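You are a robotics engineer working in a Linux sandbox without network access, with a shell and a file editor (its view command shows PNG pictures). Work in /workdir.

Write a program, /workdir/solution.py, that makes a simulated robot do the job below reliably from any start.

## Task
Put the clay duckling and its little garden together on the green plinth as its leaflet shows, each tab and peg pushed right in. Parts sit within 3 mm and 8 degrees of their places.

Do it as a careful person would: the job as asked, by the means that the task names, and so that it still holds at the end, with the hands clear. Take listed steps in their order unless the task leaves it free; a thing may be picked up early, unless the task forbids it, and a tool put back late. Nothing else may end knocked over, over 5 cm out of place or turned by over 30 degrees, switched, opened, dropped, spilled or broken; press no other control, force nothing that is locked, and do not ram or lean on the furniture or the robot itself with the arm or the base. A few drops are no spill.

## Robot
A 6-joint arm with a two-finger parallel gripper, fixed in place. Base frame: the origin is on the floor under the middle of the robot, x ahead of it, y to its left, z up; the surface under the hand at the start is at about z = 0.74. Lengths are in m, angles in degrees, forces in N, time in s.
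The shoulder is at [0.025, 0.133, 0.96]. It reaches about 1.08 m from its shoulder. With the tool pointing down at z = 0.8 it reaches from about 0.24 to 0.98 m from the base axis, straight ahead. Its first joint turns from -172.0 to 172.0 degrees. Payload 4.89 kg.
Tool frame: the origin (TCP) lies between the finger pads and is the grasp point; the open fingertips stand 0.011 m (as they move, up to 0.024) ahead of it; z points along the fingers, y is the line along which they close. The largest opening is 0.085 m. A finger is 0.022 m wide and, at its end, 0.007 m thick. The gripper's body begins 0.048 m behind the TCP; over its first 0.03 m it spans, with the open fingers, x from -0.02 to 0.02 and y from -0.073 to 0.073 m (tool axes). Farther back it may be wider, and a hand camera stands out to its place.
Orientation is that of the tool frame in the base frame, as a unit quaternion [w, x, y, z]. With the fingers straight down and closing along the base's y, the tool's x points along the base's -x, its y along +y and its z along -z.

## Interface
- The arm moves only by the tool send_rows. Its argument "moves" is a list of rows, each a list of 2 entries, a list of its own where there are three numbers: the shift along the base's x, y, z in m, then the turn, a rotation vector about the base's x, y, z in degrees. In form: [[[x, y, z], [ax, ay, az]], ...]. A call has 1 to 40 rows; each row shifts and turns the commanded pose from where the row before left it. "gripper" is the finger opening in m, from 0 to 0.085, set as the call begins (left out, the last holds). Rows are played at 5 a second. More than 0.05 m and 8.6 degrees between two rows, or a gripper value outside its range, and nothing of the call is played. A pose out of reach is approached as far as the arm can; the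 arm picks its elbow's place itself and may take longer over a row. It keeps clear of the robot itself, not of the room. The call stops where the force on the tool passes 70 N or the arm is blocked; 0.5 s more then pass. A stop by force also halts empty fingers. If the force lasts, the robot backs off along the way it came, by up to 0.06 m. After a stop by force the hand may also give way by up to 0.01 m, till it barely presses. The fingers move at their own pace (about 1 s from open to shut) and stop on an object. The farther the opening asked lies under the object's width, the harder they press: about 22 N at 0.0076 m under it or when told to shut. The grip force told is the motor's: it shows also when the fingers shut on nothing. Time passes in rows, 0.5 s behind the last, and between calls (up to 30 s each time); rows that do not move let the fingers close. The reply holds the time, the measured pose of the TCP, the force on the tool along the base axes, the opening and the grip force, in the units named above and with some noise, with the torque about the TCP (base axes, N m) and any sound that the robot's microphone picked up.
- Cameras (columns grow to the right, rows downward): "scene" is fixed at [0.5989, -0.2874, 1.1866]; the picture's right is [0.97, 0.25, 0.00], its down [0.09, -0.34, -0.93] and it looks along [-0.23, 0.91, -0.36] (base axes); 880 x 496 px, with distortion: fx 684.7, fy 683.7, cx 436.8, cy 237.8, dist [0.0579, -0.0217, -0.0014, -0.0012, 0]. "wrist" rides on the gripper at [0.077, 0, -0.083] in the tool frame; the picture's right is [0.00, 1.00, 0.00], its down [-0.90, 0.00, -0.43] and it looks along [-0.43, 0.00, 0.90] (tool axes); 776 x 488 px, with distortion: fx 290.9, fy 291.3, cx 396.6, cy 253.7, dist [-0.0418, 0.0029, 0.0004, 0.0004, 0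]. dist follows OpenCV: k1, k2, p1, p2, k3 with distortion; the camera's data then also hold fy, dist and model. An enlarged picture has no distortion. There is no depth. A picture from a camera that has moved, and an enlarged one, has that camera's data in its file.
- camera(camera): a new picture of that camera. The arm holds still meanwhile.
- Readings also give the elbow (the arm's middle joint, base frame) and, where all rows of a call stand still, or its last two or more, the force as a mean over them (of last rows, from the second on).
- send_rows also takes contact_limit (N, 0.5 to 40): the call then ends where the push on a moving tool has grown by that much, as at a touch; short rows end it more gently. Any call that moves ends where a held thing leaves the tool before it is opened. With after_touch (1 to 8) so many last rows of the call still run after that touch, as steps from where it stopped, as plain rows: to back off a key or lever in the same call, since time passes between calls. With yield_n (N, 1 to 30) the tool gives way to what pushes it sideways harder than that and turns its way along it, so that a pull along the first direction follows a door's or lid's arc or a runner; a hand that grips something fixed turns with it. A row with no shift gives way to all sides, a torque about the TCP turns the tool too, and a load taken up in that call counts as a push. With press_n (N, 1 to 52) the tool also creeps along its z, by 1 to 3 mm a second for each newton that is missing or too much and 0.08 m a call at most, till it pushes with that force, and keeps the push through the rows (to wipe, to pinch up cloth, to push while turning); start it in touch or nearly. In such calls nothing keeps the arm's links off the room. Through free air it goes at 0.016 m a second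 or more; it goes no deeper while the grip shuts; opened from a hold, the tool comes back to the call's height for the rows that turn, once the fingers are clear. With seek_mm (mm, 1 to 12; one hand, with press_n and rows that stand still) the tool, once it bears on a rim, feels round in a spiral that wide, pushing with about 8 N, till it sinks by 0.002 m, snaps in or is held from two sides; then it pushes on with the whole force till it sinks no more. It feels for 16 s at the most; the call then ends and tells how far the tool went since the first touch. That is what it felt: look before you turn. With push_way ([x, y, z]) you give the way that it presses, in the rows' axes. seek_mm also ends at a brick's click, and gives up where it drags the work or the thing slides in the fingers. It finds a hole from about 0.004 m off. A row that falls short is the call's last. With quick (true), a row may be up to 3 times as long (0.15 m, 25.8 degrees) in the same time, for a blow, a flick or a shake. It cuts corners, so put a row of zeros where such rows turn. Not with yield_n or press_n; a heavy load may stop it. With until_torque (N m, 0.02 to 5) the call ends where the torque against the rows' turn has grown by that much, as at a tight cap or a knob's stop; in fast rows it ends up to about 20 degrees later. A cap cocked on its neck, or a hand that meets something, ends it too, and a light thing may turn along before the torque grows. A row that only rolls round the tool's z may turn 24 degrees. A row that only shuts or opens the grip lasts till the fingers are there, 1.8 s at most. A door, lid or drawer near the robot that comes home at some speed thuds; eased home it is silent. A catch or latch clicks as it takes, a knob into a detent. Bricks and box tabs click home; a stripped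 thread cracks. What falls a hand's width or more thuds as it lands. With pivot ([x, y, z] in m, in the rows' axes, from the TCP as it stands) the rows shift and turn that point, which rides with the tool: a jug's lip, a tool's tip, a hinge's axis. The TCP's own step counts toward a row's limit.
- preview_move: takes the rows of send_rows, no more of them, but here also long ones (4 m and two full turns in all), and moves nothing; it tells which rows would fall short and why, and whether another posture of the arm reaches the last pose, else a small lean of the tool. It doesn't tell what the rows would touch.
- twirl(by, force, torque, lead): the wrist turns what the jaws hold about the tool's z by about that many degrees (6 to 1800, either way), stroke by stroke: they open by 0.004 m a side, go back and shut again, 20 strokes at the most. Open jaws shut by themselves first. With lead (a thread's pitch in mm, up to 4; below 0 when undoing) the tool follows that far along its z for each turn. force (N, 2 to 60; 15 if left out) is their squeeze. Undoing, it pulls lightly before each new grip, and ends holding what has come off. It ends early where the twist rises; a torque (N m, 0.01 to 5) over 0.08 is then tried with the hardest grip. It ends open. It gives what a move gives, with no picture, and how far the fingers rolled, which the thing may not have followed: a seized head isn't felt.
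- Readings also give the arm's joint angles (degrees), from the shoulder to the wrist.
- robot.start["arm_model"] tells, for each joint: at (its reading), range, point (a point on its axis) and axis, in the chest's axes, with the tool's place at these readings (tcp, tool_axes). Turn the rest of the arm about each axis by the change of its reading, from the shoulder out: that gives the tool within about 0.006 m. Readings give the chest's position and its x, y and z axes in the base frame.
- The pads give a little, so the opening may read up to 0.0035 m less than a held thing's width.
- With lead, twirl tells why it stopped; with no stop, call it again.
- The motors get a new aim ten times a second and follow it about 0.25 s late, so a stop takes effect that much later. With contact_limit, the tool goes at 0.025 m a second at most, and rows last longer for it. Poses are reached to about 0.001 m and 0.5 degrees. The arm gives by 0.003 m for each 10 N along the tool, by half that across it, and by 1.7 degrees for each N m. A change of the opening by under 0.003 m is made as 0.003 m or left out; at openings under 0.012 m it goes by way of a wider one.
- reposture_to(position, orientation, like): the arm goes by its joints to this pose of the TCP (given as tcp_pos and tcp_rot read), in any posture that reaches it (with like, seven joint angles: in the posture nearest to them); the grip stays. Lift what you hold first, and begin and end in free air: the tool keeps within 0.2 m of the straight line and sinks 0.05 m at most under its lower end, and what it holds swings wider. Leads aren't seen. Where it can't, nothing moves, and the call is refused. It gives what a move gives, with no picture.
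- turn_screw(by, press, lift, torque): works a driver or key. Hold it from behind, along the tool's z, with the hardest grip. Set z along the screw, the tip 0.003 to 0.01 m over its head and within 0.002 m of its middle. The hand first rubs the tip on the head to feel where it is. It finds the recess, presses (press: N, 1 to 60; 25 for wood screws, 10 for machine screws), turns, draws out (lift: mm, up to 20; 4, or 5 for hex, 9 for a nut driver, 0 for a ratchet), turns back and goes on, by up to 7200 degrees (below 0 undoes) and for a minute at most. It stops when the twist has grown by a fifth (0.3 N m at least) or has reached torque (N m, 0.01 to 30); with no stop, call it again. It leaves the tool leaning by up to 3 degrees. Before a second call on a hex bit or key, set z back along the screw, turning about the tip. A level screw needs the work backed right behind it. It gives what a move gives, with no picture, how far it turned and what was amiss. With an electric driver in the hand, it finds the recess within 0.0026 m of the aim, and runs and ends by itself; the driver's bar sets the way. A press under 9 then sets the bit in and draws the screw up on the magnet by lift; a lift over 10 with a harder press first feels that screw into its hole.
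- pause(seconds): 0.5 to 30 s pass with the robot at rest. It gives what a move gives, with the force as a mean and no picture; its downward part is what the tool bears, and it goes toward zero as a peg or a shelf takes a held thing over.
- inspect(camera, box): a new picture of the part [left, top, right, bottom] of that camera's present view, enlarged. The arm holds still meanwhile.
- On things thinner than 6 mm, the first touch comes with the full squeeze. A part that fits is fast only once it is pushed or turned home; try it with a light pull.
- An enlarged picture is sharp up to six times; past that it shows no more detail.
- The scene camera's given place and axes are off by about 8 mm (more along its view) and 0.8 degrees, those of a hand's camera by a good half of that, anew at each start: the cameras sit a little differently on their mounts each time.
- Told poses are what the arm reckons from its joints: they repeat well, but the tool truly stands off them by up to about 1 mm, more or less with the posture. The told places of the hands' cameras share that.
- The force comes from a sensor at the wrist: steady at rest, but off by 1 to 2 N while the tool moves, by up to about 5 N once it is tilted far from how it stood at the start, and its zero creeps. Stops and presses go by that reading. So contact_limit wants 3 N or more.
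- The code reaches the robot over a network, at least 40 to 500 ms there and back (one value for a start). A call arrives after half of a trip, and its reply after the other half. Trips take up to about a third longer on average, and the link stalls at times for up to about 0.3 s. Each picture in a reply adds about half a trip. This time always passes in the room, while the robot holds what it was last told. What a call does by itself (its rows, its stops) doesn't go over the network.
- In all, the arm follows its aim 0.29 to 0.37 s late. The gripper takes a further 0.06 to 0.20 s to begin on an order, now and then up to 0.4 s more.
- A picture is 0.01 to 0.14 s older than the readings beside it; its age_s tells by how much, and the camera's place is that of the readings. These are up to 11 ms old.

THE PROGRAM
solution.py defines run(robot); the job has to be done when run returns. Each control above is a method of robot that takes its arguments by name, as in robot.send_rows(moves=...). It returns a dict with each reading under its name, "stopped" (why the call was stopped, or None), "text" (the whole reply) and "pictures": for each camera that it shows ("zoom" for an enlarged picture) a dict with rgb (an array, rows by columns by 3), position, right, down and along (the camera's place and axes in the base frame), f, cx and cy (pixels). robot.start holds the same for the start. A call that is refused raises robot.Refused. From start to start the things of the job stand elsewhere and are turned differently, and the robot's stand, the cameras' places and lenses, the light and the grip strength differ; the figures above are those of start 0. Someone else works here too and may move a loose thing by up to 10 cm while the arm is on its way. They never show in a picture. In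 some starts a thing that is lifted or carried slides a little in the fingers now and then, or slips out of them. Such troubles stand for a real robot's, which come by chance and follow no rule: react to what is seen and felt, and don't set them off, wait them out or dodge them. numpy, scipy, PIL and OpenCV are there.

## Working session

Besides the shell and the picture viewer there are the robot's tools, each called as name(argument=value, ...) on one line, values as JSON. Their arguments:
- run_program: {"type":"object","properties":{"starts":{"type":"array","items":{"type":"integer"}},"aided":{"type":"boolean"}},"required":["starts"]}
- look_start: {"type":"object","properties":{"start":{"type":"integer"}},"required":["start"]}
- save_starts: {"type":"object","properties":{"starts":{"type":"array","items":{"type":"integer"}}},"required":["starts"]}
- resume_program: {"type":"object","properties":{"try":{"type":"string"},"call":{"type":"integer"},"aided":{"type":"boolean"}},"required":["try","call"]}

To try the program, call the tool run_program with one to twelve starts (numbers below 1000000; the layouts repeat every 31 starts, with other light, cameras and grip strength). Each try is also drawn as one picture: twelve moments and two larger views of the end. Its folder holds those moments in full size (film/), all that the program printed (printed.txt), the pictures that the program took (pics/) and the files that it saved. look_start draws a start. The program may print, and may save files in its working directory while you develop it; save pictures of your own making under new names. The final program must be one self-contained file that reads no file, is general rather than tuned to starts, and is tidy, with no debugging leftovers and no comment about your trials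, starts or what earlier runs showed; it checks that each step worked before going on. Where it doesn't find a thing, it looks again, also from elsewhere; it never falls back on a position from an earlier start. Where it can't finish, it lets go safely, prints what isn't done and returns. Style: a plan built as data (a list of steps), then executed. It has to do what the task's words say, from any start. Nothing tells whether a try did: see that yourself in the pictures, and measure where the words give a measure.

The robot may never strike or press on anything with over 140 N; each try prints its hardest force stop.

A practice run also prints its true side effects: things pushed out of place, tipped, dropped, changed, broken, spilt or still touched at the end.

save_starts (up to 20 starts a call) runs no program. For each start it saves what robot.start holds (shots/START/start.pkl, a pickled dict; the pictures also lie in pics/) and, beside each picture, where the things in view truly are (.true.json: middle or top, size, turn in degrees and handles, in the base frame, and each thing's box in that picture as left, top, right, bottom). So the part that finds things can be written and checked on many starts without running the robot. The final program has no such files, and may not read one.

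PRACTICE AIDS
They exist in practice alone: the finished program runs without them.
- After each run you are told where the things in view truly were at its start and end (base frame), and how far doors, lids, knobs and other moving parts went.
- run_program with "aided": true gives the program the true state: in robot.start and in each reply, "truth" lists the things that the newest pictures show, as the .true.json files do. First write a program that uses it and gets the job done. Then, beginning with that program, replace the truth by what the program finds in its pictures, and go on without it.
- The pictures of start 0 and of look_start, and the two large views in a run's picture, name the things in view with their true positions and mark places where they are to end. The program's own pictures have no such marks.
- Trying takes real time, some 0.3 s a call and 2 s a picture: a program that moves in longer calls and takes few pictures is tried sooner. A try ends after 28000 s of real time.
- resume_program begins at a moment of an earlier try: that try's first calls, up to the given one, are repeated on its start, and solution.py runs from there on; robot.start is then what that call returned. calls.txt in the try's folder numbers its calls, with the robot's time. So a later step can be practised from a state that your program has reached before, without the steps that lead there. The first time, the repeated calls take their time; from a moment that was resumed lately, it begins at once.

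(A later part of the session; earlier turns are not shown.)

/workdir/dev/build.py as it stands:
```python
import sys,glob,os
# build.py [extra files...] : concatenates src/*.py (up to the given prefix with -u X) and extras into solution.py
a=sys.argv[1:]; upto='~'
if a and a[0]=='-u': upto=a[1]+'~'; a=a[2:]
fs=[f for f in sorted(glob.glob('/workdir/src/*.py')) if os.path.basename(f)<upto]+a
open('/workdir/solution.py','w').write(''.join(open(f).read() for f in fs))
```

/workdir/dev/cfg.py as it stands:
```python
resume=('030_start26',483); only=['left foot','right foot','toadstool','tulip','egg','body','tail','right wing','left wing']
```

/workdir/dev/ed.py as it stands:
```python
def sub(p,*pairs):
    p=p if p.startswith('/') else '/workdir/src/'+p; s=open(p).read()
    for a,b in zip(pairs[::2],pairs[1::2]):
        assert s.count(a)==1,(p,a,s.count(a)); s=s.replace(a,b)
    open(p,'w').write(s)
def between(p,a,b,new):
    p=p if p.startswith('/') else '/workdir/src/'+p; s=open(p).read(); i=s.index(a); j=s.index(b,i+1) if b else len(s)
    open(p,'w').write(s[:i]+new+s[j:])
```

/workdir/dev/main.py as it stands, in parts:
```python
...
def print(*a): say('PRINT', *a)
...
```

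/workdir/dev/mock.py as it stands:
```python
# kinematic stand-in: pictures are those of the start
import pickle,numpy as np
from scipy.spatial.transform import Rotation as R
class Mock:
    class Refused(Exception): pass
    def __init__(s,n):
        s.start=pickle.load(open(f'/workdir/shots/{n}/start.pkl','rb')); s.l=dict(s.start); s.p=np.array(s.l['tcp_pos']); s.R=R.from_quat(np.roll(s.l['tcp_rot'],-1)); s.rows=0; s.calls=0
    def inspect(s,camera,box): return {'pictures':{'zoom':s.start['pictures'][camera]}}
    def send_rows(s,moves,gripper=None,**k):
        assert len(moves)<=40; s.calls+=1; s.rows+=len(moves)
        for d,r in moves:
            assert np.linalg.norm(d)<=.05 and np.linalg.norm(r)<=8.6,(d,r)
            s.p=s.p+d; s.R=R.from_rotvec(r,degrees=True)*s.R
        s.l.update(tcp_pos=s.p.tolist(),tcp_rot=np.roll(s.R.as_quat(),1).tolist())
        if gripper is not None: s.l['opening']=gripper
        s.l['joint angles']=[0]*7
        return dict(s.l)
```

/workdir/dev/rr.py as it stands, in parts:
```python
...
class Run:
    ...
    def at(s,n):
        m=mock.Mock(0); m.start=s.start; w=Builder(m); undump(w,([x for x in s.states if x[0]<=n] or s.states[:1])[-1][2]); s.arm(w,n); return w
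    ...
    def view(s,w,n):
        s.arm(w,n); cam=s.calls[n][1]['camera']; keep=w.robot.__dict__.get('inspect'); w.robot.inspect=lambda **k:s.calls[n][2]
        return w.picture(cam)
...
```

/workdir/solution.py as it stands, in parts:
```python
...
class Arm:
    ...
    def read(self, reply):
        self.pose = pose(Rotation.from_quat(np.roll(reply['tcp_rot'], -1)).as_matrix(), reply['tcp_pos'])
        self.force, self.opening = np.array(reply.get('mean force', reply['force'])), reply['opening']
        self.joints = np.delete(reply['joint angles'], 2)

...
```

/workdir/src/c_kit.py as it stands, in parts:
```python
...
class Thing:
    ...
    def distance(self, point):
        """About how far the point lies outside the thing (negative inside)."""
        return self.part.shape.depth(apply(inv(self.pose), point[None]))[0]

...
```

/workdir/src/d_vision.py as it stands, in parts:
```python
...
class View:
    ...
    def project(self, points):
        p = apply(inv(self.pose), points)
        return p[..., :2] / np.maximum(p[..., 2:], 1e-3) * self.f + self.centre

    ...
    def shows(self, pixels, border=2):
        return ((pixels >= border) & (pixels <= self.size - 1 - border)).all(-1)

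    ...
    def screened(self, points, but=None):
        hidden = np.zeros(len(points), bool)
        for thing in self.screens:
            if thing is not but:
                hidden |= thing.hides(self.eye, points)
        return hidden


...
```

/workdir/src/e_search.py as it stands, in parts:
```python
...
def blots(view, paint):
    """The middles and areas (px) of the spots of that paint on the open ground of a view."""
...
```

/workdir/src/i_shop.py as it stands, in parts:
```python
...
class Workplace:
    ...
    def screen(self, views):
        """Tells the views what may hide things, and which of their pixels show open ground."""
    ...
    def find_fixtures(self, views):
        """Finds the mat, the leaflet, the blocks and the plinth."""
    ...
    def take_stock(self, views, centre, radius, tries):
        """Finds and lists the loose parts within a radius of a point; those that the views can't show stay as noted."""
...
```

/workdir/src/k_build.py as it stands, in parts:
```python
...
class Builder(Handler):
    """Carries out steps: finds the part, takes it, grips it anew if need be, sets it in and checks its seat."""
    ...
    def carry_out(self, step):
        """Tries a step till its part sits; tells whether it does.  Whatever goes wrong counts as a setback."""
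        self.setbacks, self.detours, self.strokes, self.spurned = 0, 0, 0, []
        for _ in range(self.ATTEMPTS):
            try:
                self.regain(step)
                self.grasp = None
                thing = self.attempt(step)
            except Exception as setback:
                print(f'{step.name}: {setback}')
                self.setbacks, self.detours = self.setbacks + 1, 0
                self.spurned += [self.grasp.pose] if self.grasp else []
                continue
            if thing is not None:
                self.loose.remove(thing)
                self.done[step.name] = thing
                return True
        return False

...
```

```bash
cd /workdir && cat > /tmp/f1.py <<'EOF'
import sys; sys.path.insert(0,'/workdir/dev')
from rr import *
R=Run('032_start26')
print([(s[0],s[1]) for s in R.states][:14])
truth=np.array([0.6395,0.6865,0.761])
sv=[s[0] for s in R.states if s[1]=='survey']
G=Builder.find_fixtures.__globals__; id0=G['identify']
def id2(paint,views,near,tries,guesses=()):
    t=id0(paint,views,near,tries,guesses)
    if paint=='white': print('   id',near*1000,len(views),t and (t.part.name,round(t.score,2),round(w.leaflet.distance(t.middle)*1000,1),round(np.linalg.norm(t.middle-truth)*1000,1)))
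    return t
G['identify']=id2
for n in sv[:3]:
    w=R.at(n); ins=[k for k in range(n-14,n+1) if k in R.calls and R.calls[k][0]=='inspect'][-6:]
    w.loose=[]; views=[R.view(w,k) for k in ins]; w.screen(views)
    print(n,ins,'easel dist',w.leaflet.distance(truth)*1000)
    for v in views:
        p=v.project(truth); print('  ',v.shows(p,12),v.screened(truth[None]),[(a.round(),b) for a,b in blots(v,'white') if np.linalg.norm(a-p)<30])
    w.take_stock(views,w.mat.middle,1.0,4); print([(t.part.name,round(t.score,2)) for t in w.loose])
EOF
python3 /tmp/f1.py; grep -n "" runs/032_start26/log.txt | head -20 | cut -c1-400
```

```text
[(483, 'left wing'), (483, 'left wing'), (495, 'survey'), (499, 'left wing'), (511, 'survey'), (515, 'left wing'), (527, 'survey'), (531, 'left wing'), (543, 'survey'), (547, 'left wing'), (559, 'survey'), (563, 'left wing'), (575, 'survey'), (579, 'left wing')]
495 [485, 487, 489, 491, 493, 495] easel dist 5.380932010992101
   False [False] []
   True [False] [(array([356.,  80.]), np.int32(32))]
   True [False] []
   True [ True] []
   True [ True] []
   True [False] []
   id [671.19 595.38 754.  ] 3 ('head', np.float64(0.8), np.float64(47.2), np.float64(100.0))
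   id [636.81 673.19 754.  ] 3 ('wing', np.float64(0.29), np.float64(6.3), np.float64(16.1))
[('head', np.float64(0.8)), ('wing', np.float64(0.29)), ('hat', np.float64(0.65)), ('collar', np.float64(0.67)), ('beak', np.float64(0.77)), ('bobble', np.float64(0.7))]
511 [501, 503, 505, 507, 509, 511] easel dist 7.149322371664379
   False [False] []
   True [False] [(array([293.,  95.]), np.int32(65))]
   True [False] [(array([502., 206.]), np.int32(38))]
   True [False] []
   True [False] []
   True [False] [(array([655.,  76.]), np.int32(52))]
   id [674.28 590.38 754.  ] 3 ('head', np.float64(0.76), np.float64(48.3), np.float64(99.9))
   id [633.31 677.3  754.  ] 3 ('wing', np.float64(0.35), np.float64(3.4), np.float64(19.6))
   id [607.84 314.52 754.  ] 3 None
[('head', np.float64(0.76)), ('wing', np.float64(0.35)), ('hat', np.float64(0.63)), ('collar', np.float64(0.7)), ('beak', np.float64(0.72)), ('bobble', np.float64(0.68))]
527 [517, 519, 521, 523, 525, 527] easel dist 5.982543429755904
   False [False] []
   True [False] [(array([350.,  50.]), np.int32(48))]
   True [False] []
   True [False] []
   True [False] [(array([729., 207.]), np.int32(27))]
   False [False] []
   id [672.78 590.6  754.  ] 3 ('head', np.float64(0.78), np.float64(47.9), np.float64(99.9))
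   id [635.98 674.35 754.  ] 3 ('tail', np.float64(0.35), np.float64(6.8), np.float64(10.3))
[('head', np.float64(0.78)), ('tail', np.float64(0.35)), ('hat', np.float64(0.66)), ('collar', np.float64(0.7)), ('beak', np.float64(0.76)), ('bobble', np.float64(0.7))]
1:#483 t0 == attempt left wing
2:PRINT left wing: no wing is to be seen
3:#483 t0 == attempt left wing
4:#495 t946 survey (13.6s) plinth s0.84 t0.0 y-47.2 [e[-1.1  0.6  0.1] t0 y-47.0]; head s0.80 t0.6 y-123.4 [e[-1.7  0.4  0.9] t0 y-124.0]; hat s0.65 t0.5 y21.2 [e[-1.3  0.3  1.5] t0 y14.0]; collar s0.67 t0.5 y-93.1 [e[-0.9  1.   0.6] t0 y-94.0]; beak s0.77 t75.8 y25.1 [e[-1.   0.9  1. ] t77 y26.0]; bobble s0.70 t62.7 y168.7 [e[-1.4 -2.7  2.4] t0 y-36.0]
5:PRINT left wing: no wing is to be seen
6:#499 t965 == attempt left wing
7:#511 t989 survey (12.6s) plinth s0.84 t0.0 y-47.2 [e[-1.   0.8 -0. ] t0 y-47.0]; head s0.76 t0.3 y-123.4 [e[-1.6  0.6  0.6] t0 y-124.0]; hat s0.63 t0.2 y87.6 [e[-1.2  0.6  1. ] t0 y14.0]; collar s0.70 t0.4 y-93.6 [e[-0.8  1.1  0.3] t0 y-94.0]; beak s0.72 t76.4 y25.0 [e[-0.9  1.2  0.6] t77 y26.0]; bobble s0.68 t62.7 y-169.9 [e[-0.3 -2.6  2.1] t0 y-36.0]
8:PRINT left wing: no wing is to be seen
9:#515 t1009 == attempt left wing
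10:#527 t1033 survey (10.6s) plinth s0.84 t0.0 y-47.2 [e[-1.1  0.7  0.2] t0 y-47.0]; head s0.78 t0.6 y-123.3 [e[-1.8  0.5  0.7] t0 y-124.0]; hat s0.66 t0.3 y115.9 [e[-1.2  0.6  1.4] t0 y14.0]; collar s0.70 t0.3 y-94.2 [e[-0.9  1.   0.5] t0 y-94.0]; beak s0.76 t75.7 y25.0 [e[-1.   1.2  1. ] t77 y26.0]; bobble s0.70 t62.6 y73.8 [e[-3.8  1.3  2.4] t0 y-36.0]
11:PRINT left wing: no wing is to be seen
12:#531 t1051 == attempt left wing
13:#543 t1074 survey (13.6s) plinth s0.84 t0.0 y-47.2 [e[-1.   0.5 -0.3] t0 y-47.0]; head s0.81 t0.7 y-123.1 [e[-1.5  0.5  0.2] t0 y-124.0]; hat s0.61 t0.5 y30.9 [e[-1.2  0.2  0.6] t0 y14.0]; collar s0.68 t0.4 y-94.1 [e[-0.4  0.8 -0.4] t0 y-94.0]; beak s0.71 t75.7 y25.3 [e[-1.1  0.6  0.5] t77 y26.0]; bobble s0.65 t62.7 y-166.7 [e[-0.4 -3.   1.6] t0 y-36.0]
14:PRINT left wing: no wing is to be seen
15:#547 t1095 == attempt left wing
16:#559 t1119 survey (10.8s) plinth s0.84 t0.0 y-47.2 [e[-1.   0.6 -0.1] t0 y-47.0]; head s0.81 t0.4 y-123.6 [e[-1.5  0.6  1.1] t0 y-124.0]; hat s0.62 t0.3 y47.2 [e[-1.   0.6  1.4] t0 y14.0]; collar s0.68 t0.6 y-93.5 [e[-0.8  1.1  0.5] t0 y-94.0]; beak s0.68 t75.8 y25.2 [e[-1.   0.8  0.6] t77 y26.0]; bobble s0.64 t62.6 y-163.8 [e[ 0.2 -2.9  2.2] t0 y-36.0]
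17:PRINT left wing: no wing is to be seen
18:#563 t1139 == attempt left wing
19:#575 t1163 survey (11.4s) plinth s0.84 t0.0 y-47.2 [e[-0.5  0.5 -0.3] t0 y-47.0]; head s0.76 t0.8 y-123.3 [e[-0.7  0.4 -0.2] t0 y-124.0]; hat s0.64 t0.1 y-78.9 [e[-0.4 -0.1  0.1] t0 y14.0]; collar s0.68 t0.7 y-92.8 [e[ 0.5  0.1 -1. ] t0 y-94.0]; beak s0.73 t76.4 y24.0 [e[-0.4  0.5 -0.1] t77 y26.0]; bobble s0.70 t62.8 y72.7 [e[-3.6  0.8  1.4] t0 y-36.0]
20:PRINT left wing: no wing is to be seen
```

```bash
cd /workdir && sed -e "s/^sv=/G0=Builder.find_fixtures.__globals__; G0['PLAN'][:]=G0['PLAN'][:9]\nsv=/" /tmp/f1.py > /tmp/f2.py && python3 /tmp/f2.py | grep '^\[' ; cat src/g_room.py src/h_arm.py src/j_grasp.py
```

```text
[(483, 'left wing'), (483, 'left wing'), (495, 'survey'), (499, 'left wing'), (511, 'survey'), (515, 'left wing'), (527, 'survey'), (531, 'left wing'), (543, 'survey'), (547, 'left wing'), (559, 'survey'), (563, 'left wing'), (575, 'survey'), (579, 'left wing')]
[('head', np.float64(0.8)), ('hat', np.float64(0.65)), ('collar', np.float64(0.67)), ('beak', np.float64(0.77)), ('bobble', np.float64(0.7))]
[('head', np.float64(0.76)), ('hat', np.float64(0.63)), ('collar', np.float64(0.7)), ('beak', np.float64(0.72)), ('bobble', np.float64(0.68))]
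[('head', np.float64(0.78)), ('hat', np.float64(0.66)), ('collar', np.float64(0.7)), ('beak', np.float64(0.76)), ('bobble', np.float64(0.7))]


# ---------------------------------------------------------------- what stands in the way

BRUSH = 1.3 * MM  # flat tops count as lower by this, since the fingertips may brush them


def box_gap(points, low, high):
    """How far points lie outside a box (negative inside)."""
    x, y, z = (np.maximum(low[..., k] - points[..., k], points[..., k] - high[..., k]) for k in range(3))
    outside = np.sqrt(np.maximum(x, 0) ** 2 + np.maximum(y, 0) ** 2 + np.maximum(z, 0) ** 2)
    return outside + np.minimum(np.maximum(np.maximum(x, y), z), 0)


def moved(balls, T):
    centres = apply(T, balls[:, :3])
    return np.concatenate([centres, np.broadcast_to(balls[:, 3:], (*centres.shape[:-1], 1))], -1)


def rim(T, low, high, spacing):
    """Balls of no size along the upper and the upright edges of a box."""
    top = np.array([[low[0], low[1], high[2]], [high[0], low[1], high[2]], high, [low[0], high[1], high[2]]])
    lines = list(zip(top, np.roll(top, 1, 0))) + [(p, [p[0], p[1], low[2]]) for p in top]
    points = np.vstack([np.linspace(a, b, int(np.linalg.norm(b - a) / spacing) + 1, endpoint=False) for a, b in lines])
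    return np.c_[apply(T, points), np.zeros(len(points))]


class Obstacles:
    """Boxes (pose, low corner, high corner) and balls above a level, and how far the robot keeps from them.

    The gripper, whose touch is felt, may go into them by the leeway.
    """
    FAR = 25 * MM

    def __init__(self, level, boxes, balls, leeway=0.0):
        self.level, self.balls, self.leeway = level, np.vstack(balls), leeway
        self.boxes = [(inv(T), low, high) for T, low, high in boxes]

    def near(self, points, reach):
        """The balls that may lie within reach of any of the points."""
        low, high = points.reshape(-1, 3).min(0), points.reshape(-1, 3).max(0)
        return self.balls[box_gap(self.balls[:, :3], low, high) < reach + self.balls[:, 3] + self.FAR]

    def room(self, points):
        """How far points lie from all but the level."""
        gaps = [box_gap(apply(back, points), low, high) for back, low, high in self.boxes]
        return np.min([*gaps, (cdist(points, self.balls[:, :3]) - self.balls[:, 3]).min(1)], 0)

    def from_boxes(self, points, radii=0):
        gap = np.minimum((points[..., 2] - radii).min(1) - self.level, self.FAR)
        for back, low, high in self.boxes:
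            gap = np.minimum(gap, (box_gap(apply(back, points), low, high) - radii).min(1))
        return gap

    def from_balls(self, balls):
        """The least gap for each row of balls."""
        gap = self.from_boxes(balls[..., :3], balls[..., 3])
        for ball in balls.swapaxes(0, 1):
            others = self.near(ball[:, :3], ball[:, 3].max())
            if len(others):
                gap = np.minimum(gap, (cdist(ball[:, :3], others[:, :3]) - others[:, 3]).min(1) - ball[:, 3])
        return gap

    def gap(self, T, opening, slack=0.0, sweep=0.0, held=None, overreach=0.0):
        """The least gap round the robot at each tool pose; negative where it collides or doesn't reach.

        The fingers stand wider by the slack, the hand is swept back along its z, and held balls ride with it.
        """
        opening, q = np.broadcast_to(opening, len(T)), joints_for(T)
        gap = np.where(spare_range(q) > -overreach, hand_bottom(T, opening, slack) - self.level, -1)
        free = np.flatnonzero(gap > 0)
        for rows in (free[k:k + 300] for k in range(0, len(free), 300)):
            boxes = hand_boxes(opening[rows] + slack, fingertip(opening[rows]))
            boxes[..., 0, 2] -= sweep
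            points = apply(T[rows], corners(boxes).reshape(len(rows), -1, 3))
            arm = ARM_BALLS[:, :4] @ posture(q[rows])[1]
            balls = [moved(HAND_BALLS, T[rows]), np.dstack([arm, np.tile(ARM_BALLS[:, 4], (len(rows), 1))])]
            balls += [b - sweep * T[rows, None, :, 2] for b in (balls[0][:, ::5], balls[1][:, -3:]) if sweep]
            balls += [] if held is None else [moved(held, T[rows])]
            least = self.from_boxes(points)
            for k in range(boxes.shape[1]):
                others = self.near(points.reshape(len(rows), 2, -1, 8, 3)[:, :, k], 0)
                if len(others):
                    local = apply(inv(T[rows]), others[:, :3]).astype(np.float32)
                    local[..., 1] = abs(local[..., 1])
                    low, high = boxes[:, k, :, None].astype(np.float32).swapaxes(0, 1)
                    least = np.minimum(least, (box_gap(local, low, high) - others[:, 3]).min(1))
            gap[rows] = np.min([gap[rows], least + self.leeway, self.from_balls(np.hstack(balls))], 0)
        return gap


# ---------------------------------------------------------------- moving the arm

class Setback(Exception):
    """Something didn't go as planned; the step is begun anew."""


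def straight(A, B, stride):
    """The poses along a straight line from A to B, without A."""
    turning = rotvec(B[:3, :3] @ A[:3, :3].T)
    count = int(max(np.linalg.norm((B - A)[:3, 3]) / stride, np.degrees(np.linalg.norm(turning)) / 7.5) + 0.999)
    return [pose(Rotation.from_rotvec(turning * t).as_matrix() @ A[:3, :3], (A + t * (B - A))[:3, 3])
            for t in np.linspace(0, 1, max(count, 1) + 1)[1:]]


def divided(A, path, stride):
    """The path from A on, with more poses where its steps are too long."""
    return [T for a, b in zip([A] + path, path) for T in straight(a, b, stride)]


def swung(A, B):
    """The poses from A to B, without A, with all joints turning evenly."""
    ends = joints_for(np.array([A, B]))
    fine = posture(np.linspace(*ends, 60))[0]
    turning = Rotation.from_matrix(fine[1:, :3, :3] @ fine[:-1, :3, :3].swapaxes(1, 2)).magnitude()
    effort = np.maximum(np.linalg.norm(np.diff(fine[:, :3, 3], axis=0), axis=1) / 0.04, np.degrees(turning) / 7.4)
    shares = np.interp(np.linspace(0, effort.sum(), int(effort.sum()) + 2), np.r_[0, np.cumsum(effort)],
                       np.linspace(0, 1, 60))
    return list(posture(ends[0] + np.outer(shares, ends[1] - ends[0]))[0][1:-1]) + [B]


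def route(A, B, obstacles, hub, opening, held=None):
    """A path from A to B that keeps clear of the obstacles: up and toward the hub, across, and down."""
    def via(T, height, pull):
        at = T[:3, 3] + pull * (hub - T[:3, 3]) * [1, 1, 0]
        return round_mast(pose(T[:3, :3], [at[0], at[1], max(at[2], obstacles.level + height)]))

    if np.isnan(joints_for(B)).any():
        return None
    overreach = 2 + max(-spare_range(joints_for(np.array([A, B]))).min(), 0)
    ends = obstacles.gap(np.array([A, B]), opening, held=held, overreach=overreach)
    best, choice = -6 * MM, None
    options = sorted(itertools.product((0.11, 0.15, 0.19, 0.24, 0.31), (0, 0.15, 0.4, 0.9), (0, 0.15, 0.4, 0.9)),
                     key=lambda o: o[0] + 0.2 * (o[1] + o[2]))
    for height, pull_out, pull_in in options:
        first, second = via(A, height, pull_out), via(B, height, pull_in)
        if spare_range(joints_for(np.array([first, second]))).min() < max(1.9 - overreach, -90):
            continue
        path = straight(A, first, 0.025) + swung(first, second) + [second] + straight(second, B, 0.025)
        path = divided(A, [round_mast(T) for T in path[:-1]] + [B], 0.042)
        poses = np.array(divided(A, path, 0.014))
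        from_ends = cdist(poses[:, :3, 3], [A[:3, 3], B[:3, 3]])
        needed = np.minimum(14 * MM, (ends + 0.1 * from_ends).min(1) - 1.5 * MM)
        gaps = obstacles.gap(poses, opening, held=held, overreach=overreach)
        low = (poses[:, 2, 3] < obstacles.level + 0.085) & (from_ends.min(1) > 0.09)
        spare = (gaps - needed).min() - 4 * MM * low.any()
        if spare >= 0:
            return path
        if spare > best and gaps.min() > min(ends.min() - MM, 2 * MM):
            best, choice = spare, path
    return choice


class Arm:
    """Plays paths on the robot.  The aim is the pose last commanded, the pose the one last read,
    and the tare the force that was read in free air.
    """

    def __init__(self, robot):
        self.robot = robot
        self.read(robot.start)
        self.aim, self.tare = self.pose, self.force

    def read(self, reply):
        self.pose = pose(Rotation.from_quat(np.roll(reply['tcp_rot'], -1)).as_matrix(), reply['tcp_pos'])
        self.force, self.opening = np.array(reply.get('mean force', reply['force'])), reply['opening']
        self.joints = np.delete(reply['joint angles'], 2)

    def unfold(self):
        """Brings the arm into the posture that its moves are planned for, if it stands in another."""
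        if abs(self.joints - joints_for(self.pose)).max() < 10:
            return
        for spare, rise in itertools.product((8, 20, 35), (0.06, 0.12, 0)):
            T = round_mast(shift(rise * Z) @ self.pose, spare)
            with suppress(self.robot.Refused):
                self.read(self.robot.reposture_to(
                    position=T[:3, 3].tolist(), like=np.insert(joints_for(T), 2, 0).tolist(),
                    orientation=np.roll(Rotation.from_matrix(T[:3, :3]).as_quat(), 1).tolist()))
                self.aim = self.pose
                return
        raise Setback('the arm cannot be unfolded')

    def play(self, path, touching=False, **options):
        """Follows the poses and comes to rest.  A contact limit ends it at a touch; any other stop is a setback."""
        path = [self.aim] + list(path) + [path[-1]] * 2
        rows = [[(b - a)[:3, 3].tolist(), np.degrees(rotvec(b[:3, :3] @ a[:3, :3].T)).tolist()]
                for a, b in zip(path, path[1:])]
        for k in range(0, len(rows), 40):
            reply = self.robot.send_rows(moves=rows[k:k + 40], **options)
            self.read(reply)
            stop = reply['stopped'] or ('out of reach' if 'out of reach' in reply['text'] else None)
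            if stop:
                self.aim = self.pose
                if 'contact_limit' in options and 'as much as was asked' in stop:
                    return
                raise Setback(f"the arm was stopped ({stop.split(';')[0]})")
        self.aim = path[-1]
        if not touching:
            error = rotvec(self.pose @ inv(self.aim))
            self.aim = pose(Rotation.from_rotvec(0.3 * error).as_matrix() @ self.aim[:3, :3],
                            (0.7 * self.aim + 0.3 * self.pose)[:3, 3])

    def line(self, T, stride=0.02, **options):
        self.play(straight(self.aim, T, stride), **options)

    def move_by(self, way, stride=0.02, **options):
        self.line(shift(way) @ self.aim, stride, **options)

    def grip(self, opening):
        self.read(self.robot.send_rows(moves=[[[0, 0, 0], [0, 0, 0]]], gripper=float(np.clip(opening, 0, 0.085))))

    def feel(self, direction, way, limit, stride=1.5 * MM):
        """Moves in short steps, yielding sideways, till the push reaches the limit (N); tells how far it went."""
        start, gone = self.pose[:3, 3], 0
        for _ in range(int(3 * way / stride) + 6):
            force = self.force - self.tare
            push, gone = -force @ direction, (self.pose[:3, 3] - start) @ direction
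            side = force + push * direction
            if gone > way - 0.2 * MM or (push > limit and np.linalg.norm(side) < 0.4 * push):
                break
            ahead = min(stride, way - gone, max(limit + 1.5 - push, 0) * 0.3 * MM) * (np.linalg.norm(side) < 3)
            self.move_by(ahead * direction + 0.12 * MM * side, touching=True)
        return gone


# ---------------------------------------------------------------- choosing a grip

# The tool's pose in the part's frame, the width gripped, how much wider the fingers come, the part's goal,
# the whole cost, and the share of it that is for the pick-up.
Grasp = namedtuple('Grasp', 'pose width slack goal cost risk')
PAD, STANDOFF, HOVER, APPROACH = 11 * MM, 35 * MM, 7 * MM, 20 * MM
SQUEEZE, LETTING_GO = 11 * MM, 4.5 * MM


def short_of(value, enough, scale):
    return (np.maximum(enough - value, 0) / scale) ** 2


def pinches(thing, points, rough=False):
    """Tool poses in the part's frame that pinch these points across level lines or its own axis; widths and costs.

    A rough pinch closes over the part's middle, however askew the points are that it meets.
    """
    ring, down = heading(np.arange(0, 360, 7.5)), -thing.pose[2, :3]
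    axes = ring if abs(down[2]) > 0.996 else np.vstack([ring, ring @ thing.pose[:3, :3]])
    reach = axes @ points.T
    weights = [np.exp((side - side.max(1)[:, None]) / (0.3 * MM)) for side in (-reach, reach)]
    contacts = np.stack([w @ points / w.sum(1)[:, None] for w in weights], 1)
    skew = np.degrees(np.arccos(np.clip((unit(contacts[:, 1] - contacts[:, 0]) * axes).sum(1), -1, 1)))
    wobble = (skew / 14) ** 2 if rough else np.where(skew < 20, (skew / 12) ** 2 + (skew / 13) ** 4, np.inf)
    if rough:
        middle = thing.part.shape.middle
        contacts = middle + ((contacts - middle) * axes[:, None]).sum(2, keepdims=True) * axes[:, None]
    usable = np.flatnonzero((wobble < np.inf) & (abs(axes @ down) < 0.6))
    k, lean, across, deep = map(np.ravel, np.meshgrid(usable, np.radians(np.arange(-67.5, 68, 7.5)),
                                                      np.array([-7.6, -6.4, -4, 0, 4, 6.4, 7.6]) * MM,
                                                      np.array([1.6, 2.4, 3.2, 4.3, 6, 10]) * MM))
    y, width, middle = axes[k], np.ptp(reach, axis=1)[k], contacts[k].mean(1)
    level = unit(np.cross(y, down))
    z = np.cos(lean)[:, None] * np.cross(level, y) + np.sin(lean)[:, None] * level
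    x, half = np.cross(y, z), contacts[k, 1] - middle
    ahead = deep + abs((half * z).sum(1))
    margins = np.array([deep, PAD - abs(across) - abs((half * x).sum(1))])
    cost = short_of(margins, 6 * MM, 1.8 * MM).sum(0) + wobble[k] * (1 + short_of(margins, 4 * MM, 1.5 * MM).sum(0))
    cost += (y @ down / 0.25) ** 2 + 10 * abs(across)
    firm = (margins[1] > 2 * MM) & (margins.sum(0) > 6 * MM)
    origins = middle + z * (ahead - fingertip(width))[:, None] - x * across[:, None]
    return frames(y[firm], z[firm], origins[firm]), width[firm], cost[firm]


def makeshifts(thing):
    """Pinches that only serve to move the part: by its stem, or anyhow over its middle.

    They are best made from straight above, since a part that is squeezed out flies the way the fingers point.
    """
    kinds = [pinches(thing, stem) for stem in thing.part.stems] + [pinches(thing, thing.part.shape.points, True)]
    G, width, cost = map(np.concatenate, zip(*kinds))
    return G, width, cost + 3 + 10 * np.linalg.norm((thing.pose @ G)[:, :2, 2], axis=1)


def misgivings(G, part, spurned):
    """The cost of pinches for being like those that went wrong before."""
    cost = np.zeros(len(G))
    for old in spurned:
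        unlike = np.inf
        for S in part.turns @ old:
            turned = 2 - abs(G[:, :3, 1] @ S[:3, 1]) - G[:, :3, 2] @ S[:3, 2]
            unlike = np.minimum(unlike, turned / 0.2 + ((G[:, :3, 3] - S[:3, 3]) ** 2).sum(1) / (12 * MM) ** 2)
        cost += 3 * np.exp(-unlike)
    return cost


def awkwardness(T):
    """The cost of tool poses for their lean and for joints near their ends."""
    spare = spare_range(joints_for(T))
    return np.where(spare > 3, 1.2 * (1 + T[:, 2, 2]) + short_of(spare, 15, 8), np.inf)


def tightness(gap):
    return np.where(gap > 0.4 * MM, short_of(gap, 3.5 * MM, 2 * MM), np.inf)


def picks(thing, pinched, obstacles, spurned=()):
    """Those of the pinches that can take the thing from where it lies: poses, widths, slacks and costs."""
    G, width, cost = pinched
    T = thing.pose @ G
    rows = np.flatnonzero(hand_bottom(T, width) > obstacles.level)
    G, T, width = G[rows], T[rows], width[rows]
    cost = cost[rows] + np.maximum(awkwardness(T), awkwardness(T @ shift(-STANDOFF * Z)))
    tight = np.full((2, len(T)), np.inf)
    slacks = np.array([4.5, 9]) * MM
    own = Obstacles(0, [], [moved(np.pad(thing.part.spots[0][:150], ((0, 0), (0, 1))), thing.pose)])
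    rows = np.flatnonzero(cost < np.inf)
    for k, slack in enumerate(slacks):
        tight[k, rows] = tightness(obstacles.gap(T[rows], width[rows], slack, STANDOFF)) + 0.7 * (k == 0)
        rows = rows[tight[k, rows] < np.inf]
    cost = cost + tight.min(0) + misgivings(G, thing.part, spurned)
    rows = np.flatnonzero(cost < np.inf)
    rows = rows[own.gap(T[rows], width[rows], 0, STANDOFF) > -0.8 * MM]
    return G[rows], width[rows], slacks[tight.argmin(0)[rows]], cost[rows]


def best_grasp(picked, goals, surcharges, depth, obstacles, allowance=0.0):
    """The cheapest of the picks for putting the part at one of the goals, coming from so far out along its z."""
    G, width, slack, cost = picked
    best, surcharges = Grasp(None, 0, 0, None, np.inf, 0), np.broadcast_to(surcharges, len(goals))
    kinds = np.unique(goals[:, 2].round(5), axis=0, return_inverse=True)[1]
    for alike in sorted((np.flatnonzero(kinds == k) for k in set(kinds)), key=lambda j: surcharges[j].min()):
        if not len(G) or surcharges[alike].min() + cost.min() > best.cost:
            break
        low = tightness(hand_bottom(goals[alike[0]] @ G, width, LETTING_GO) - obstacles.level + allowance)
        usable = np.flatnonzero(cost + low + surcharges[alike].min() < best.cost)
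        bounds = np.array([(cost + low)[usable] + surcharges[j] + awkwardness(goals[j] @ G[usable]) for j in alike])
        order = np.argsort(bounds, axis=None)[:min((bounds < best.cost).sum(), 40000)]
        for start in range(0, len(order), 400):
            j, k = np.unravel_index(order[start:start + 400], bounds.shape)
            total, j, k = bounds[j, k], alike[j], usable[k]
            if total[0] + 0.1 > best.cost:
                break
            total += tightness(obstacles.gap(goals[j] @ G[k], width[k], LETTING_GO, STANDOFF) + allowance) - low[k]
            free = total < np.inf
            before, farther = ((goals[j] @ shift((depth + way) * Z) @ G[k])[free] for way in (HOVER, APPROACH))
            total[free] += tightness(obstacles.gap(before, width[k][free]) + allowance - 1.5 * MM)
            total[free] += 0.3 * awkwardness(farther)
            if total.min() < best.cost:
                j, k = j[total.argmin()], k[total.argmin()]
                best = Grasp(G[k], width[k], slack[k], goals[j], total.min(), cost[k])
    return None if best.pose is None else best


def raking_pose(thing, way, obstacles, chance):
    """The tool's pose that sets the shut fingertips far back on the part to draw it that way, and its cost."""
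    points, ahead = apply(thing.pose, thing.part.spots[0]), unit(way)
    crest = np.average(points, 0, np.exp((points[:, 2] - TABLE) / MM))
    rear = ((crest - points) @ ahead).max() + 4 * MM
    lean, azimuth, spin, short = map(np.ravel, np.meshgrid(np.radians([1, 15, 27, 33, 39, 46, 53]), range(0, 360, 15),
                                                           range(0, 360, 90), np.arange(0, rear + 6 * MM, MM)))
    z = heading(azimuth) * np.sin(lean)[:, None] - np.outer(np.cos(lean), Z)
    T = frames(heading(azimuth + spin), z, 0 * z)
    edge = fingertip(0) * z - np.einsum('nij,nj->ni', T[:, :3, :2], np.sign(T[:, 2, :2].round(3)) * [PAD, 7 * MM])
    T[:, :3, 3] = [*crest[:2], max(crest[2] - 6 * MM, TABLE + 4 * MM)] - np.outer(rear - short, ahead) - edge
    cost = short / (1.5 * MM) + awkwardness(T) + chance.random(len(T))
    for share in (0, 0.5, 1):
        free = cost < np.inf
        cost[free] += tightness(obstacles.gap(shift(share * way) @ T[free], 0)) / 2
    return T[cost.argmin()], cost.min()
```

```bash
cd /workdir && cat src/a_head.py src/f_kin.py src/d_vision.py
```

```text
"""Builds the clay duckling and its garden on the green plinth, in the order of the leaflet.

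Every part is known by its shape.  Shapes are fitted to the edges in the pictures, on the table
and again in the hand; grips and arm paths are chosen against a model of all that stands around;
each part is then felt into its hole, pushed home and checked by sight.

Poses are 4 x 4 matrices in the base frame (m).  The kit's measures are written in mm.
"""
import copy
import itertools
from collections import namedtuple
from contextlib import suppress
from functools import cache, cached_property

import cv2
import numpy as np
from scipy.spatial import ConvexHull
from scipy.spatial.distance import cdist
from scipy.spatial.transform import Rotation

MM = 1e-3
X, Y, Z = np.eye(3)


# ---------------------------------------------------------------- geometry

def unit(v):
    v = np.asarray(v, float)
    return v / np.maximum(np.linalg.norm(v, axis=-1, keepdims=True), 1e-12)


def pose(rotation=None, at=(0, 0, 0)):
    T = np.eye(4)
    if rotation is not None:
        T[:3, :3] = rotation
    T[:3, 3] = at
    return T


def shift(v):
    return pose(None, v)


def turn(axis, degrees, about=(0, 0, 0)):
    R = Rotation.from_rotvec(unit(axis) * np.radians(degrees)).as_matrix()
    return pose(R, np.asarray(about) - R @ about)


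def inv(T):
    return np.linalg.inv(T)


def frames(y, z, at):
    """A stack of poses with these z axes and origins, and y axes as near to the given ones as can be."""
    x = unit(np.cross(y, z))
    T = np.tile(np.eye(4), (*x.shape[:-1], 1, 1))
    T[..., :3, 0], T[..., :3, 1], T[..., :3, 2], T[..., :3, 3] = x, np.cross(unit(z), x), unit(z), at
    return T


def apply(T, points):
    """The points as moved by a pose, or by each of a stack of poses."""
    return points @ T[..., :3, :3].swapaxes(-1, -2) + (T[:3, 3] if T.ndim == 2 else T[:, None, :3, 3])


def rotvec(R):
    return Rotation.from_matrix(R[:3, :3]).as_rotvec()


def nudge(x):
    """The pose for six small numbers: a shift and a rotation vector."""
    return pose(Rotation.from_rotvec(x[3:]).as_matrix(), x[:3])


def angle(a, b):
    return np.degrees(np.arccos(np.clip(unit(a) @ unit(b), -1, 1)))


def turn_between(A, B):
    return np.degrees(np.linalg.norm(rotvec(A[:3, :3].T @ B[:3, :3])))


def heading(degrees):
    a = np.radians(degrees)
    return np.stack([np.cos(a), np.sin(a), 0 * a], -1)


def bearing(v):
    return np.degrees(np.arctan2(v[1], v[0]))


def align(a, b):
    """The least rotation that takes direction a to direction b."""
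    axis = np.cross(unit(a), unit(b))
    if np.linalg.norm(axis) < 1e-9:
        axis = np.cross(a, X if abs(unit(a)[0]) < 0.9 else Y)
    return turn(axis, angle(a, b))


def ball_points(n):
    k = np.arange(n) + 0.5
    z, a = 1 - 2 * k / n, np.pi * (1 + 5 ** 0.5) * k
    return np.c_[np.sqrt(1 - z * z) * np.cos(a), np.sqrt(1 - z * z) * np.sin(a), z]


# ---------------------------------------------------------------- the arm's reach

SHOULDER, EASY_REACH = np.array([0.06, 0, 0.96]), 0.985
UPPER_ARM, FOREARM, SIDE_STEP, WRIST_STEP, HAND = 0.425, 0.392, 0.134, 0.1, 0.242
JOINT_RANGE = np.array([[-160, 160], [-14, 100], [14, 150], [-30, 220], [24, 142], [-170, 170]])
LENS = pose(np.array([[0, -0.9025, -0.4308], [1, 0, 0], [0, -0.4308, 0.9025]]), [0.077, 0, -0.083])


def joints_for(T):
    """The six joint angles (degrees) for tool poses, elbow up; not a number where out of reach."""
    R = T[..., :3, :3]
    w = T[..., :3, 3] - HAND * R[..., 2] - SHOULDER
    radius = np.maximum(np.hypot(w[..., 0], w[..., 1]), 0.2)
    pan = np.arctan2(w[..., 1], w[..., 0]) - np.arcsin(SIDE_STEP / radius)
    out = np.stack([np.cos(pan), np.sin(pan), 0 * pan], -1)
    pitch = np.arctan2(-(R[..., 2] * out).sum(-1), -R[..., 2, 2])
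    swing = np.arccos(np.clip((R[..., 2] * np.cross(Z, out)).sum(-1), -1, 1))
    step = out * np.cos(pitch)[..., None] - Z * np.sin(pitch)[..., None]
    roll = np.arctan2((R[..., 1] * step).sum(-1), -(R[..., 0] * step).sum(-1))
    w = w - WRIST_STEP * step
    far, high = (w * out).sum(-1), w[..., 2]
    bend = (far ** 2 + high ** 2 - UPPER_ARM ** 2 - FOREARM ** 2) / (2 * UPPER_ARM * FOREARM)
    elbow = np.arccos(np.where(abs(bend) < 1, bend, np.nan))
    lift = np.arctan2(far, high) - np.arctan2(FOREARM * np.sin(elbow), UPPER_ARM + FOREARM * bend)
    return np.degrees(np.stack([pan, lift, elbow, lift + elbow - pitch, swing, roll], -1))


def past_mast(q):
    """By how much the first joint keeps the arm off the robot's own mast, which it clears better if bowed (degrees)."""
    return q[..., 0] - np.interp(q[..., 1], (26, 39, 46, 52, 60), (-107, -114, -120, -127, -140))


def spare_range(q):
    """The least distance of any joint from the end of its range or from the mast (degrees); negative if past it."""
    spare = np.minimum(q - JOINT_RANGE[:, 0], JOINT_RANGE[:, 1] - q).min(-1)
    return np.nan_to_num(np.minimum(spare, past_mast(q)), nan=-99)


def round_mast(T, spare=2.5):
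    """The tool's pose, swung about the first joint just so far that the arm clears the mast."""
    lacking = spare - past_mast(joints_for(T))
    return turn(Z, lacking, SHOULDER) @ T if lacking > 0 else T


def posture(q):
    """For rows of joint angles: the tool's poses, and the arm as chains of points from the elbow out."""
    _, lift, elbow, wrist, swing, roll = np.radians(q).T[:, :, None]
    out = heading(q[:, 0])
    side, pitch = np.cross(Z, out), lift + elbow - wrist
    step = out * np.cos(pitch) - Z * np.sin(pitch)
    z = side * np.cos(swing) - np.sin(swing) * (out * np.sin(pitch) + Z * np.cos(pitch))
    x = -step * np.cos(roll) - np.cross(z, step) * np.sin(roll)
    chain = np.cumsum(np.stack([SHOULDER + UPPER_ARM * (out * np.sin(lift) + Z * np.cos(lift)),
                                FOREARM * (out * np.sin(lift + elbow) + Z * np.cos(lift + elbow)),
                                SIDE_STEP * side, WRIST_STEP * step], 1), axis=1)
    return frames(np.cross(z, x), z, chain[:, -1] + HAND * z), chain


def fingertip(opening):
    """How far the fingertips stand ahead of the tool's origin."""
    return np.sqrt(0.0575 ** 2 - (opening / 2 - 0.0057) ** 2) - 0.033


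def hand_boxes(opening, tip):
    """The hand's half on the +y side as boxes (low and high corners) in the tool frame, for each opening."""
    fixed = np.array([[[-11, 0, -38], [11, 7, 0]], [[-8, 0, -40], [8, 12.5, -8]], [[-16, 0, -62], [16, 26, -37]],
                      [[-21, -3, -70], [21, 36, -50]], [[-22, 0, -95], [22, 52, -62]], [[-22, 0, -70], [22, 22, -46]],
                      [[-61, 0, -128], [-32, 21, -78]], [[-22, 0, -105], [22, 67, -72]]]) * MM
    sideways, ahead = np.array([[1, 1, 1, 1, 0.55, 0, 0, 0.2], [1, 1, 1, 1, 0, 0, 0, 0]])[:, :, None, None]
    boxes = fixed + np.multiply.outer(opening / 2, sideways * Y) + np.multiply.outer(tip, ahead * Z)
    boxes[..., 4:, 0, 1] = 0
    return boxes


def corners(boxes):
    """The corners of the boxes and of their mirror images on the -y side."""
    ends = np.array(list(itertools.product((0, 1), repeat=3)))
    points = boxes[..., ends, [0, 1, 2]]
    return np.concatenate([points, points * [1, -1, 1]], axis=-3)


# (x, y, z, radius) in the tool frame: the camera and its bracket, then the wrist
HAND_BALLS = np.array([[83, 0, -96, 27], [52, 0, -112, 15], [0, 0, -118, 47], [0, 0, -145, 48], [0, 0, -180, 54],
                       [0, 0, -212, 58]]) * MM


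def hand_bottom(T, opening, slack=0.0):
    """The height of the hand's lowest point at each tool pose."""
    up = T[:, 2, :3].copy()
    up[:, 1] = -abs(up[:, 1])
    lows = np.empty(len(T))
    for rows in np.array_split(np.arange(len(T)), len(T) // 4000 + 1):
        boxes = hand_boxes(opening[rows] + slack, fingertip(opening[rows]))
        lows[rows] = (boxes * up[rows, None, None]).min(2).sum(-1).min(1)
    return T[:, 2, 3] + np.minimum(lows, (up @ HAND_BALLS[:, :3].T - HAND_BALLS[:, 3]).min(1))


# (weights of the chain's four points, radius)
ARM_BALLS = np.array([[1, 0, 0, 0, 0.09], [0.7, 0.3, 0, 0, 0.07], [0.45, 0.55, 0, 0, 0.065], [0.22, 0.78, 0, 0, 0.06],
                      [0, 1.1, -0.1, 0, 0.075], [0, 0.5, 0.5, 0, 0.06], [0, 0, 1, 0, 0.078], [0, 0, 0.5, 0.5, 0.06],
                      [0, 0, 0, 1, 0.078]])


# ---------------------------------------------------------------- fitting shapes to pictures

class View:
    """A picture without distortion, with the camera's pose and the things that may block the sight."""

    def __init__(self, picture, mount=np.eye(4), gain=1.0, slack=0.3 * MM):
        axes = np.array([picture['right'], picture['down'], picture['along']]).T
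        self.told = pose(Rotation.from_matrix(axes).as_matrix(), picture['position'])
        self.mount, self.pose, self.slack = mount, self.told @ mount, slack
        self.f, self.centre = picture['f'], np.array([picture['cx'], picture['cy']])
        self.rgb = cv2.GaussianBlur(picture['rgb'].astype(np.float32), (0, 0), 0.8) * np.float32(gain)
        self.size = np.array(self.rgb.shape[1::-1])
        self.hand, self.screens, self.ground = None, [], None

    @cached_property
    def hue(self):
        return hue_of(self.rgb)

    @property
    def eye(self):
        return self.pose[:3, 3]

    def project(self, points):
        p = apply(inv(self.pose), points)
        return p[..., :2] / np.maximum(p[..., 2:], 1e-3) * self.f + self.centre

    def rays(self, pixels):
        flat = (np.asarray(pixels, float) - self.centre) / self.f
        return unit(np.concatenate([flat, np.ones_like(flat[..., :1])], -1)) @ self.pose[:3, :3].T

    def on_level(self, pixels, z):
        rays = self.rays(pixels)
        return self.eye + rays * (z - self.eye[2]) / np.minimum(rays[..., 2:], -1e-3)

    def shows(self, pixels, border=2):
        return ((pixels >= border) & (pixels <= self.size - 1 - border)).all(-1)

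    def colours(self, pixels):
        p = pixels.astype(np.float32)
        return cv2.remap(self.rgb, p[..., 0], p[..., 1], cv2.INTER_LINEAR, borderMode=cv2.BORDER_REPLICATE)

    def screened(self, points, but=None):
        hidden = np.zeros(len(points), bool)
        for thing in self.screens:
            if thing is not but:
                hidden |= thing.hides(self.eye, points)
        return hidden


Contour = namedtuple('Contour', 'edge share points pixels normals paint kind spacing')


def contour(thing, view, count):
    """Evenly spread points on the edges of the thing that the view should show."""
    shape, T = thing.part.shape, thing.pose
    eye = apply(inv(T), view.eye)
    sight = eye - shape.vertices[shape.ends[:, 0]]
    left, right = (sight * shape.left).sum(1), (sight * shape.right).sum(1)
    outline = (left > 0) != (right > 0)
    facing = np.minimum(left, right) > 0.25 * np.linalg.norm(sight, axis=1)
    edge = np.flatnonzero(outline | (facing & (shape.kind != OUTLINE)))
    kind = np.where(outline, OUTLINE, shape.kind)[edge]
    a, b = shape.vertices[shape.ends[edge].T]
    step = view.project(apply(T, b)) - view.project(apply(T, a))
    length = np.minimum(np.linalg.norm(step, axis=1), 900) * np.choose(kind.astype(int), [1, 0.5, 2.5]) + 1e-9
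    reach = np.cumsum(length)
    at = (np.arange(count) + 0.5) / count * reach[-1]
    k = np.searchsorted(reach, at)
    share = 1 - (reach[k] - at) / length[k]
    points = a[k] + share[:, None] * (b - a)[k]
    world = apply(T, points)
    pixels = view.project(world)
    normals = unit(step[k][:, ::-1] * [1, -1])
    outward = view.project(apply(T, points + 0.1 * MM * shape.out[edge[k]])) - pixels
    normals *= np.where((normals * outward).sum(1) < 0, -1, 1)[:, None]
    keep = view.shows(pixels, 4) & ((world - view.eye) @ view.pose[:3, 2] > 0.02)
    keep[keep] = ~(shape.hides(eye, points[keep]) | view.screened(world[keep], thing))
    fields = edge[k], share, points, pixels, normals, shape.paint[edge[k]], kind[k]
    return Contour(*(field[keep] for field in fields), reach[-1] / count)


def seek_edges(view, line, reach):
    """How far along its normal each contour point finds its edge (px), how sure that is, and how much it was due."""
    if not len(line.pixels):
        return np.zeros((3, 0))
    reach = int(np.ceil(max(reach, 2)))
    steps = np.arange(-reach - 4, reach + 5)
    rgb = view.colours(line.pixels[:, None] + steps[None, :, None] * line.normals[:, None])
    hue, light = hue_of(rgb), np.log(rgb.sum(-1) + 30)
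    like = likeness(hue, line.paint[:, None])
    inner, outer = like[:, :-6], like[:, 6:]
    rise = (light[:, 4:-2] - light[:, 2:-4])
    change = np.hypot(0.3 * rise, np.linalg.norm(hue[:, 4:-2] - hue[:, 2:-4], axis=-1))
    hole = (line.paint == PAINT_NAMES.index('dark'))[:, None]
    crease = (line.kind == CREASE)[:, None]
    fitting = np.where(hole, rise > 0, np.where(crease, 0.5 * inner * outer, inner * (1 - 0.6 * outer)))
    slope = np.linalg.norm(rgb[:, 4:-2] - rgb[:, 2:-4], axis=-1)
    peak = (slope[:, 1:-1] >= slope[:, :-2]) & (slope[:, 1:-1] >= slope[:, 2:])
    sure = (fitting * change ** 2 / (change ** 2 + 0.035 ** 2))[:, 1:-1] * peak
    best = (sure * np.exp(-0.7 * (steps[4:-4] / reach) ** 2)).argmax(1)
    rows = np.arange(len(best))
    before, at, after = (slope[rows, best + k] for k in range(3))
    fine = np.clip(0.5 * (after - before) / np.maximum(2 * at - before - after, 1e-6), -0.5, 0.5)
    faint = (line.paint == PAINT_NAMES.index('wood')) * like[:, -3:].mean(1)
    return steps[4:-4][best] + fine, sure[rows, best], np.where(crease[:, 0], 0.3, 1 - 0.75 * faint)


def pixel_size(view, point):
    return np.linalg.norm(view.eye - point) / view.f


def edge_equations(thing, view, reach, count):
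    """The thing's contour in the view: its points, the ways across it, the gaps to the edges (m), how sure they are."""
    line = contour(thing, view, count)
    world = apply(thing.pose, line.points)
    local = apply(inv(view.pose), world)
    pixel = local[:, 2] / view.f
    offset, sure, due = seek_edges(view, line, reach / np.median(pixel) if len(pixel) else 0)
    across = np.c_[line.normals, -(line.normals * local[:, :2]).sum(1) / local[:, 2]] @ view.pose[:3, :3].T
    return world, across, offset * pixel, sure, pixel, due * line.spacing * pixel


FREE, RESTING, UPRIGHT, STILL = (20, 40, 40), (20, 2, 40), (40, 0.1, 20), (0.05, 0.02, 0.02)


def fit(things, leeways, views, reaches, mount=None):
    """Moves the things onto the edges in the views, which are sought within the reaches (mm) in turn.

    A leeway (mm, degrees of tilt, degrees about the vertical) says how far a pose may be off.  Each view may shift
    by its slack; given a leeway for the mount, their common error is corrected too.  A thing's score is the share
    of its edges found, and its evidence grows with their length.
    """
    views = [copy.copy(view) for view in views] if mount is None else views
    spreads = [[mm * MM] * 3 + list(np.radians([tilt, tilt, spin])) for mm, tilt, spin in [*leeways, mount or STILL]]
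    trust = np.r_[np.ravel(spreads), np.repeat([view.slack for view in views], 3)] ** -2.0
    common, total = 6 * len(things), np.zeros(len(trust))
    for reach in np.array(reaches) * MM:
        found = []
        for (i, thing), (j, view) in itertools.product(enumerate(things), enumerate(views)):
            count = int(110 + 4000 * thing.part.shape.radius)
            world, across, gaps, sure, pixel, due = edge_equations(thing, view, reach, count)
            rows, axes = np.zeros((len(gaps), len(trust))), view.pose[:3, :3]
            rows[:, 6 * i:6 * i + 6] = np.c_[across, np.cross(world - thing.middle, across)]
            rows[:, common:common + 6] = -np.c_[across @ axes, np.cross(world - view.eye, across) @ axes]
            rows[:, common + 6 + 3 * j:][:, :3] = -across
            found.append((rows, gaps, sure, pixel, due, np.full(len(gaps), i), np.full(len(gaps), 25 / count)))
        rows, gaps, sure, pixel, due, owner, share = map(np.concatenate, zip(*found))
        x = np.zeros(len(trust))
        for part in (0.8, 0.5, 0.35):
            spread = np.hypot(part * reach, 0.3 * pixel)
            weight = share * sure / (1 + ((gaps - rows @ x) / spread) ** 2) ** 2 / spread ** 2
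            normal = (rows.T * weight) @ rows + np.diag(trust)
            x = np.linalg.solve(normal, (rows.T * weight) @ gaps - trust * total)
        total += x
        for thing, step in zip(things, x[:common].reshape(-1, 6)):
            thing.pose = shift(thing.middle) @ nudge(step) @ shift(-thing.middle) @ thing.pose
        for view, step in zip(views, x[common + 6:].reshape(-1, 3)):
            view.mount = view.mount @ nudge(x[common:common + 6])
            view.pose = shift(step) @ view.pose @ nudge(x[common:common + 6])
    hits = due * np.minimum(sure / 0.3, 1) / (1 + ((gaps - rows @ x) / spread) ** 2)
    for i, thing in enumerate(things):
        found, sought = hits[owner == i].sum(), due[owner == i].sum()
        thing.score, thing.evidence = found / (sought + 6 * MM), found - 0.3 * sought
```

```bash
cd /workdir && python3 - <<'EOF'
exec(open('/workdir/dev/ed.py').read())
sub('k_build.py',"self.setbacks, self.detours, self.strokes, self.spurned = 0, 0, 0, []","self.setbacks, self.detours, self.strokes, self.leeway, self.spurned = 0, 0, 0, 0.0, []")
EOF
echo > dev/cfg.py; python3 dev/build.py && awk 'length>120 {print FILENAME": "FNR}' solution.py; python3 -m pyflakes solution.py 2>&1 | head; cp solution.py old/solution_033_final.py; cp -r src old/src_033; python3 dev/build.py dev/harness.py dev/main.py; cat dev/harness.py; df -h /workdir | tail -1; du -sh runs
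```

```text
python3.13: No module named pyflakes
# ================================================================ development harness (not part of the final program)
import pickle as _pk, builtins as _b, traceback as _tb, time as _time
_log = open('log.txt', 'w', buffering=1)
def say(*a): _b.print(*a, file=_log)
np.set_printoptions(precision=2, suppress=True, linewidth=200)
class Rec:
    def __init__(s, robot):
        s.r, s.f, s.n, s.t, s.truth = robot, open('rec.pkl', 'wb'), 0, 0, robot.start.get('truth')
        s.wall = {}
        s.start, s.Refused = robot.start, robot.Refused
        s.put('start', {}, dict(robot.start))
    def put(s, *x): _pk.dump(x, s.f); s.f.flush()
    def __getattr__(s, name):
        def call(**k):
            t0 = _time.time(); r = getattr(s.r, name)(**k); s.wall[name] = s.wall.get(name, 0) + _time.time() - t0; s.n += 1; s.t = r.get('t', s.t); s.truth = r.get('truth', s.truth); s.put(name, k, dict(r)); return r
        return call
def state(w):
    d = lambda t: None if t is None else (t.part.name, t.pose, t.score)
    return dict(mat=d(w.mat), leaflet=d(w.leaflet), plinth=d(w.plinth), held=d(w.held), blocks=[d(t) for t in w.blocks], built=[d(t) for t in w.built],
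                loose=[d(t) for t in w.loose], mounts=dict(w.mounts), gains=copy.deepcopy(w.gains), tool=w.arm.pose, opening=w.arm.opening)
/dev/vda        252G   28G   54G  35% /
26G	runs
```

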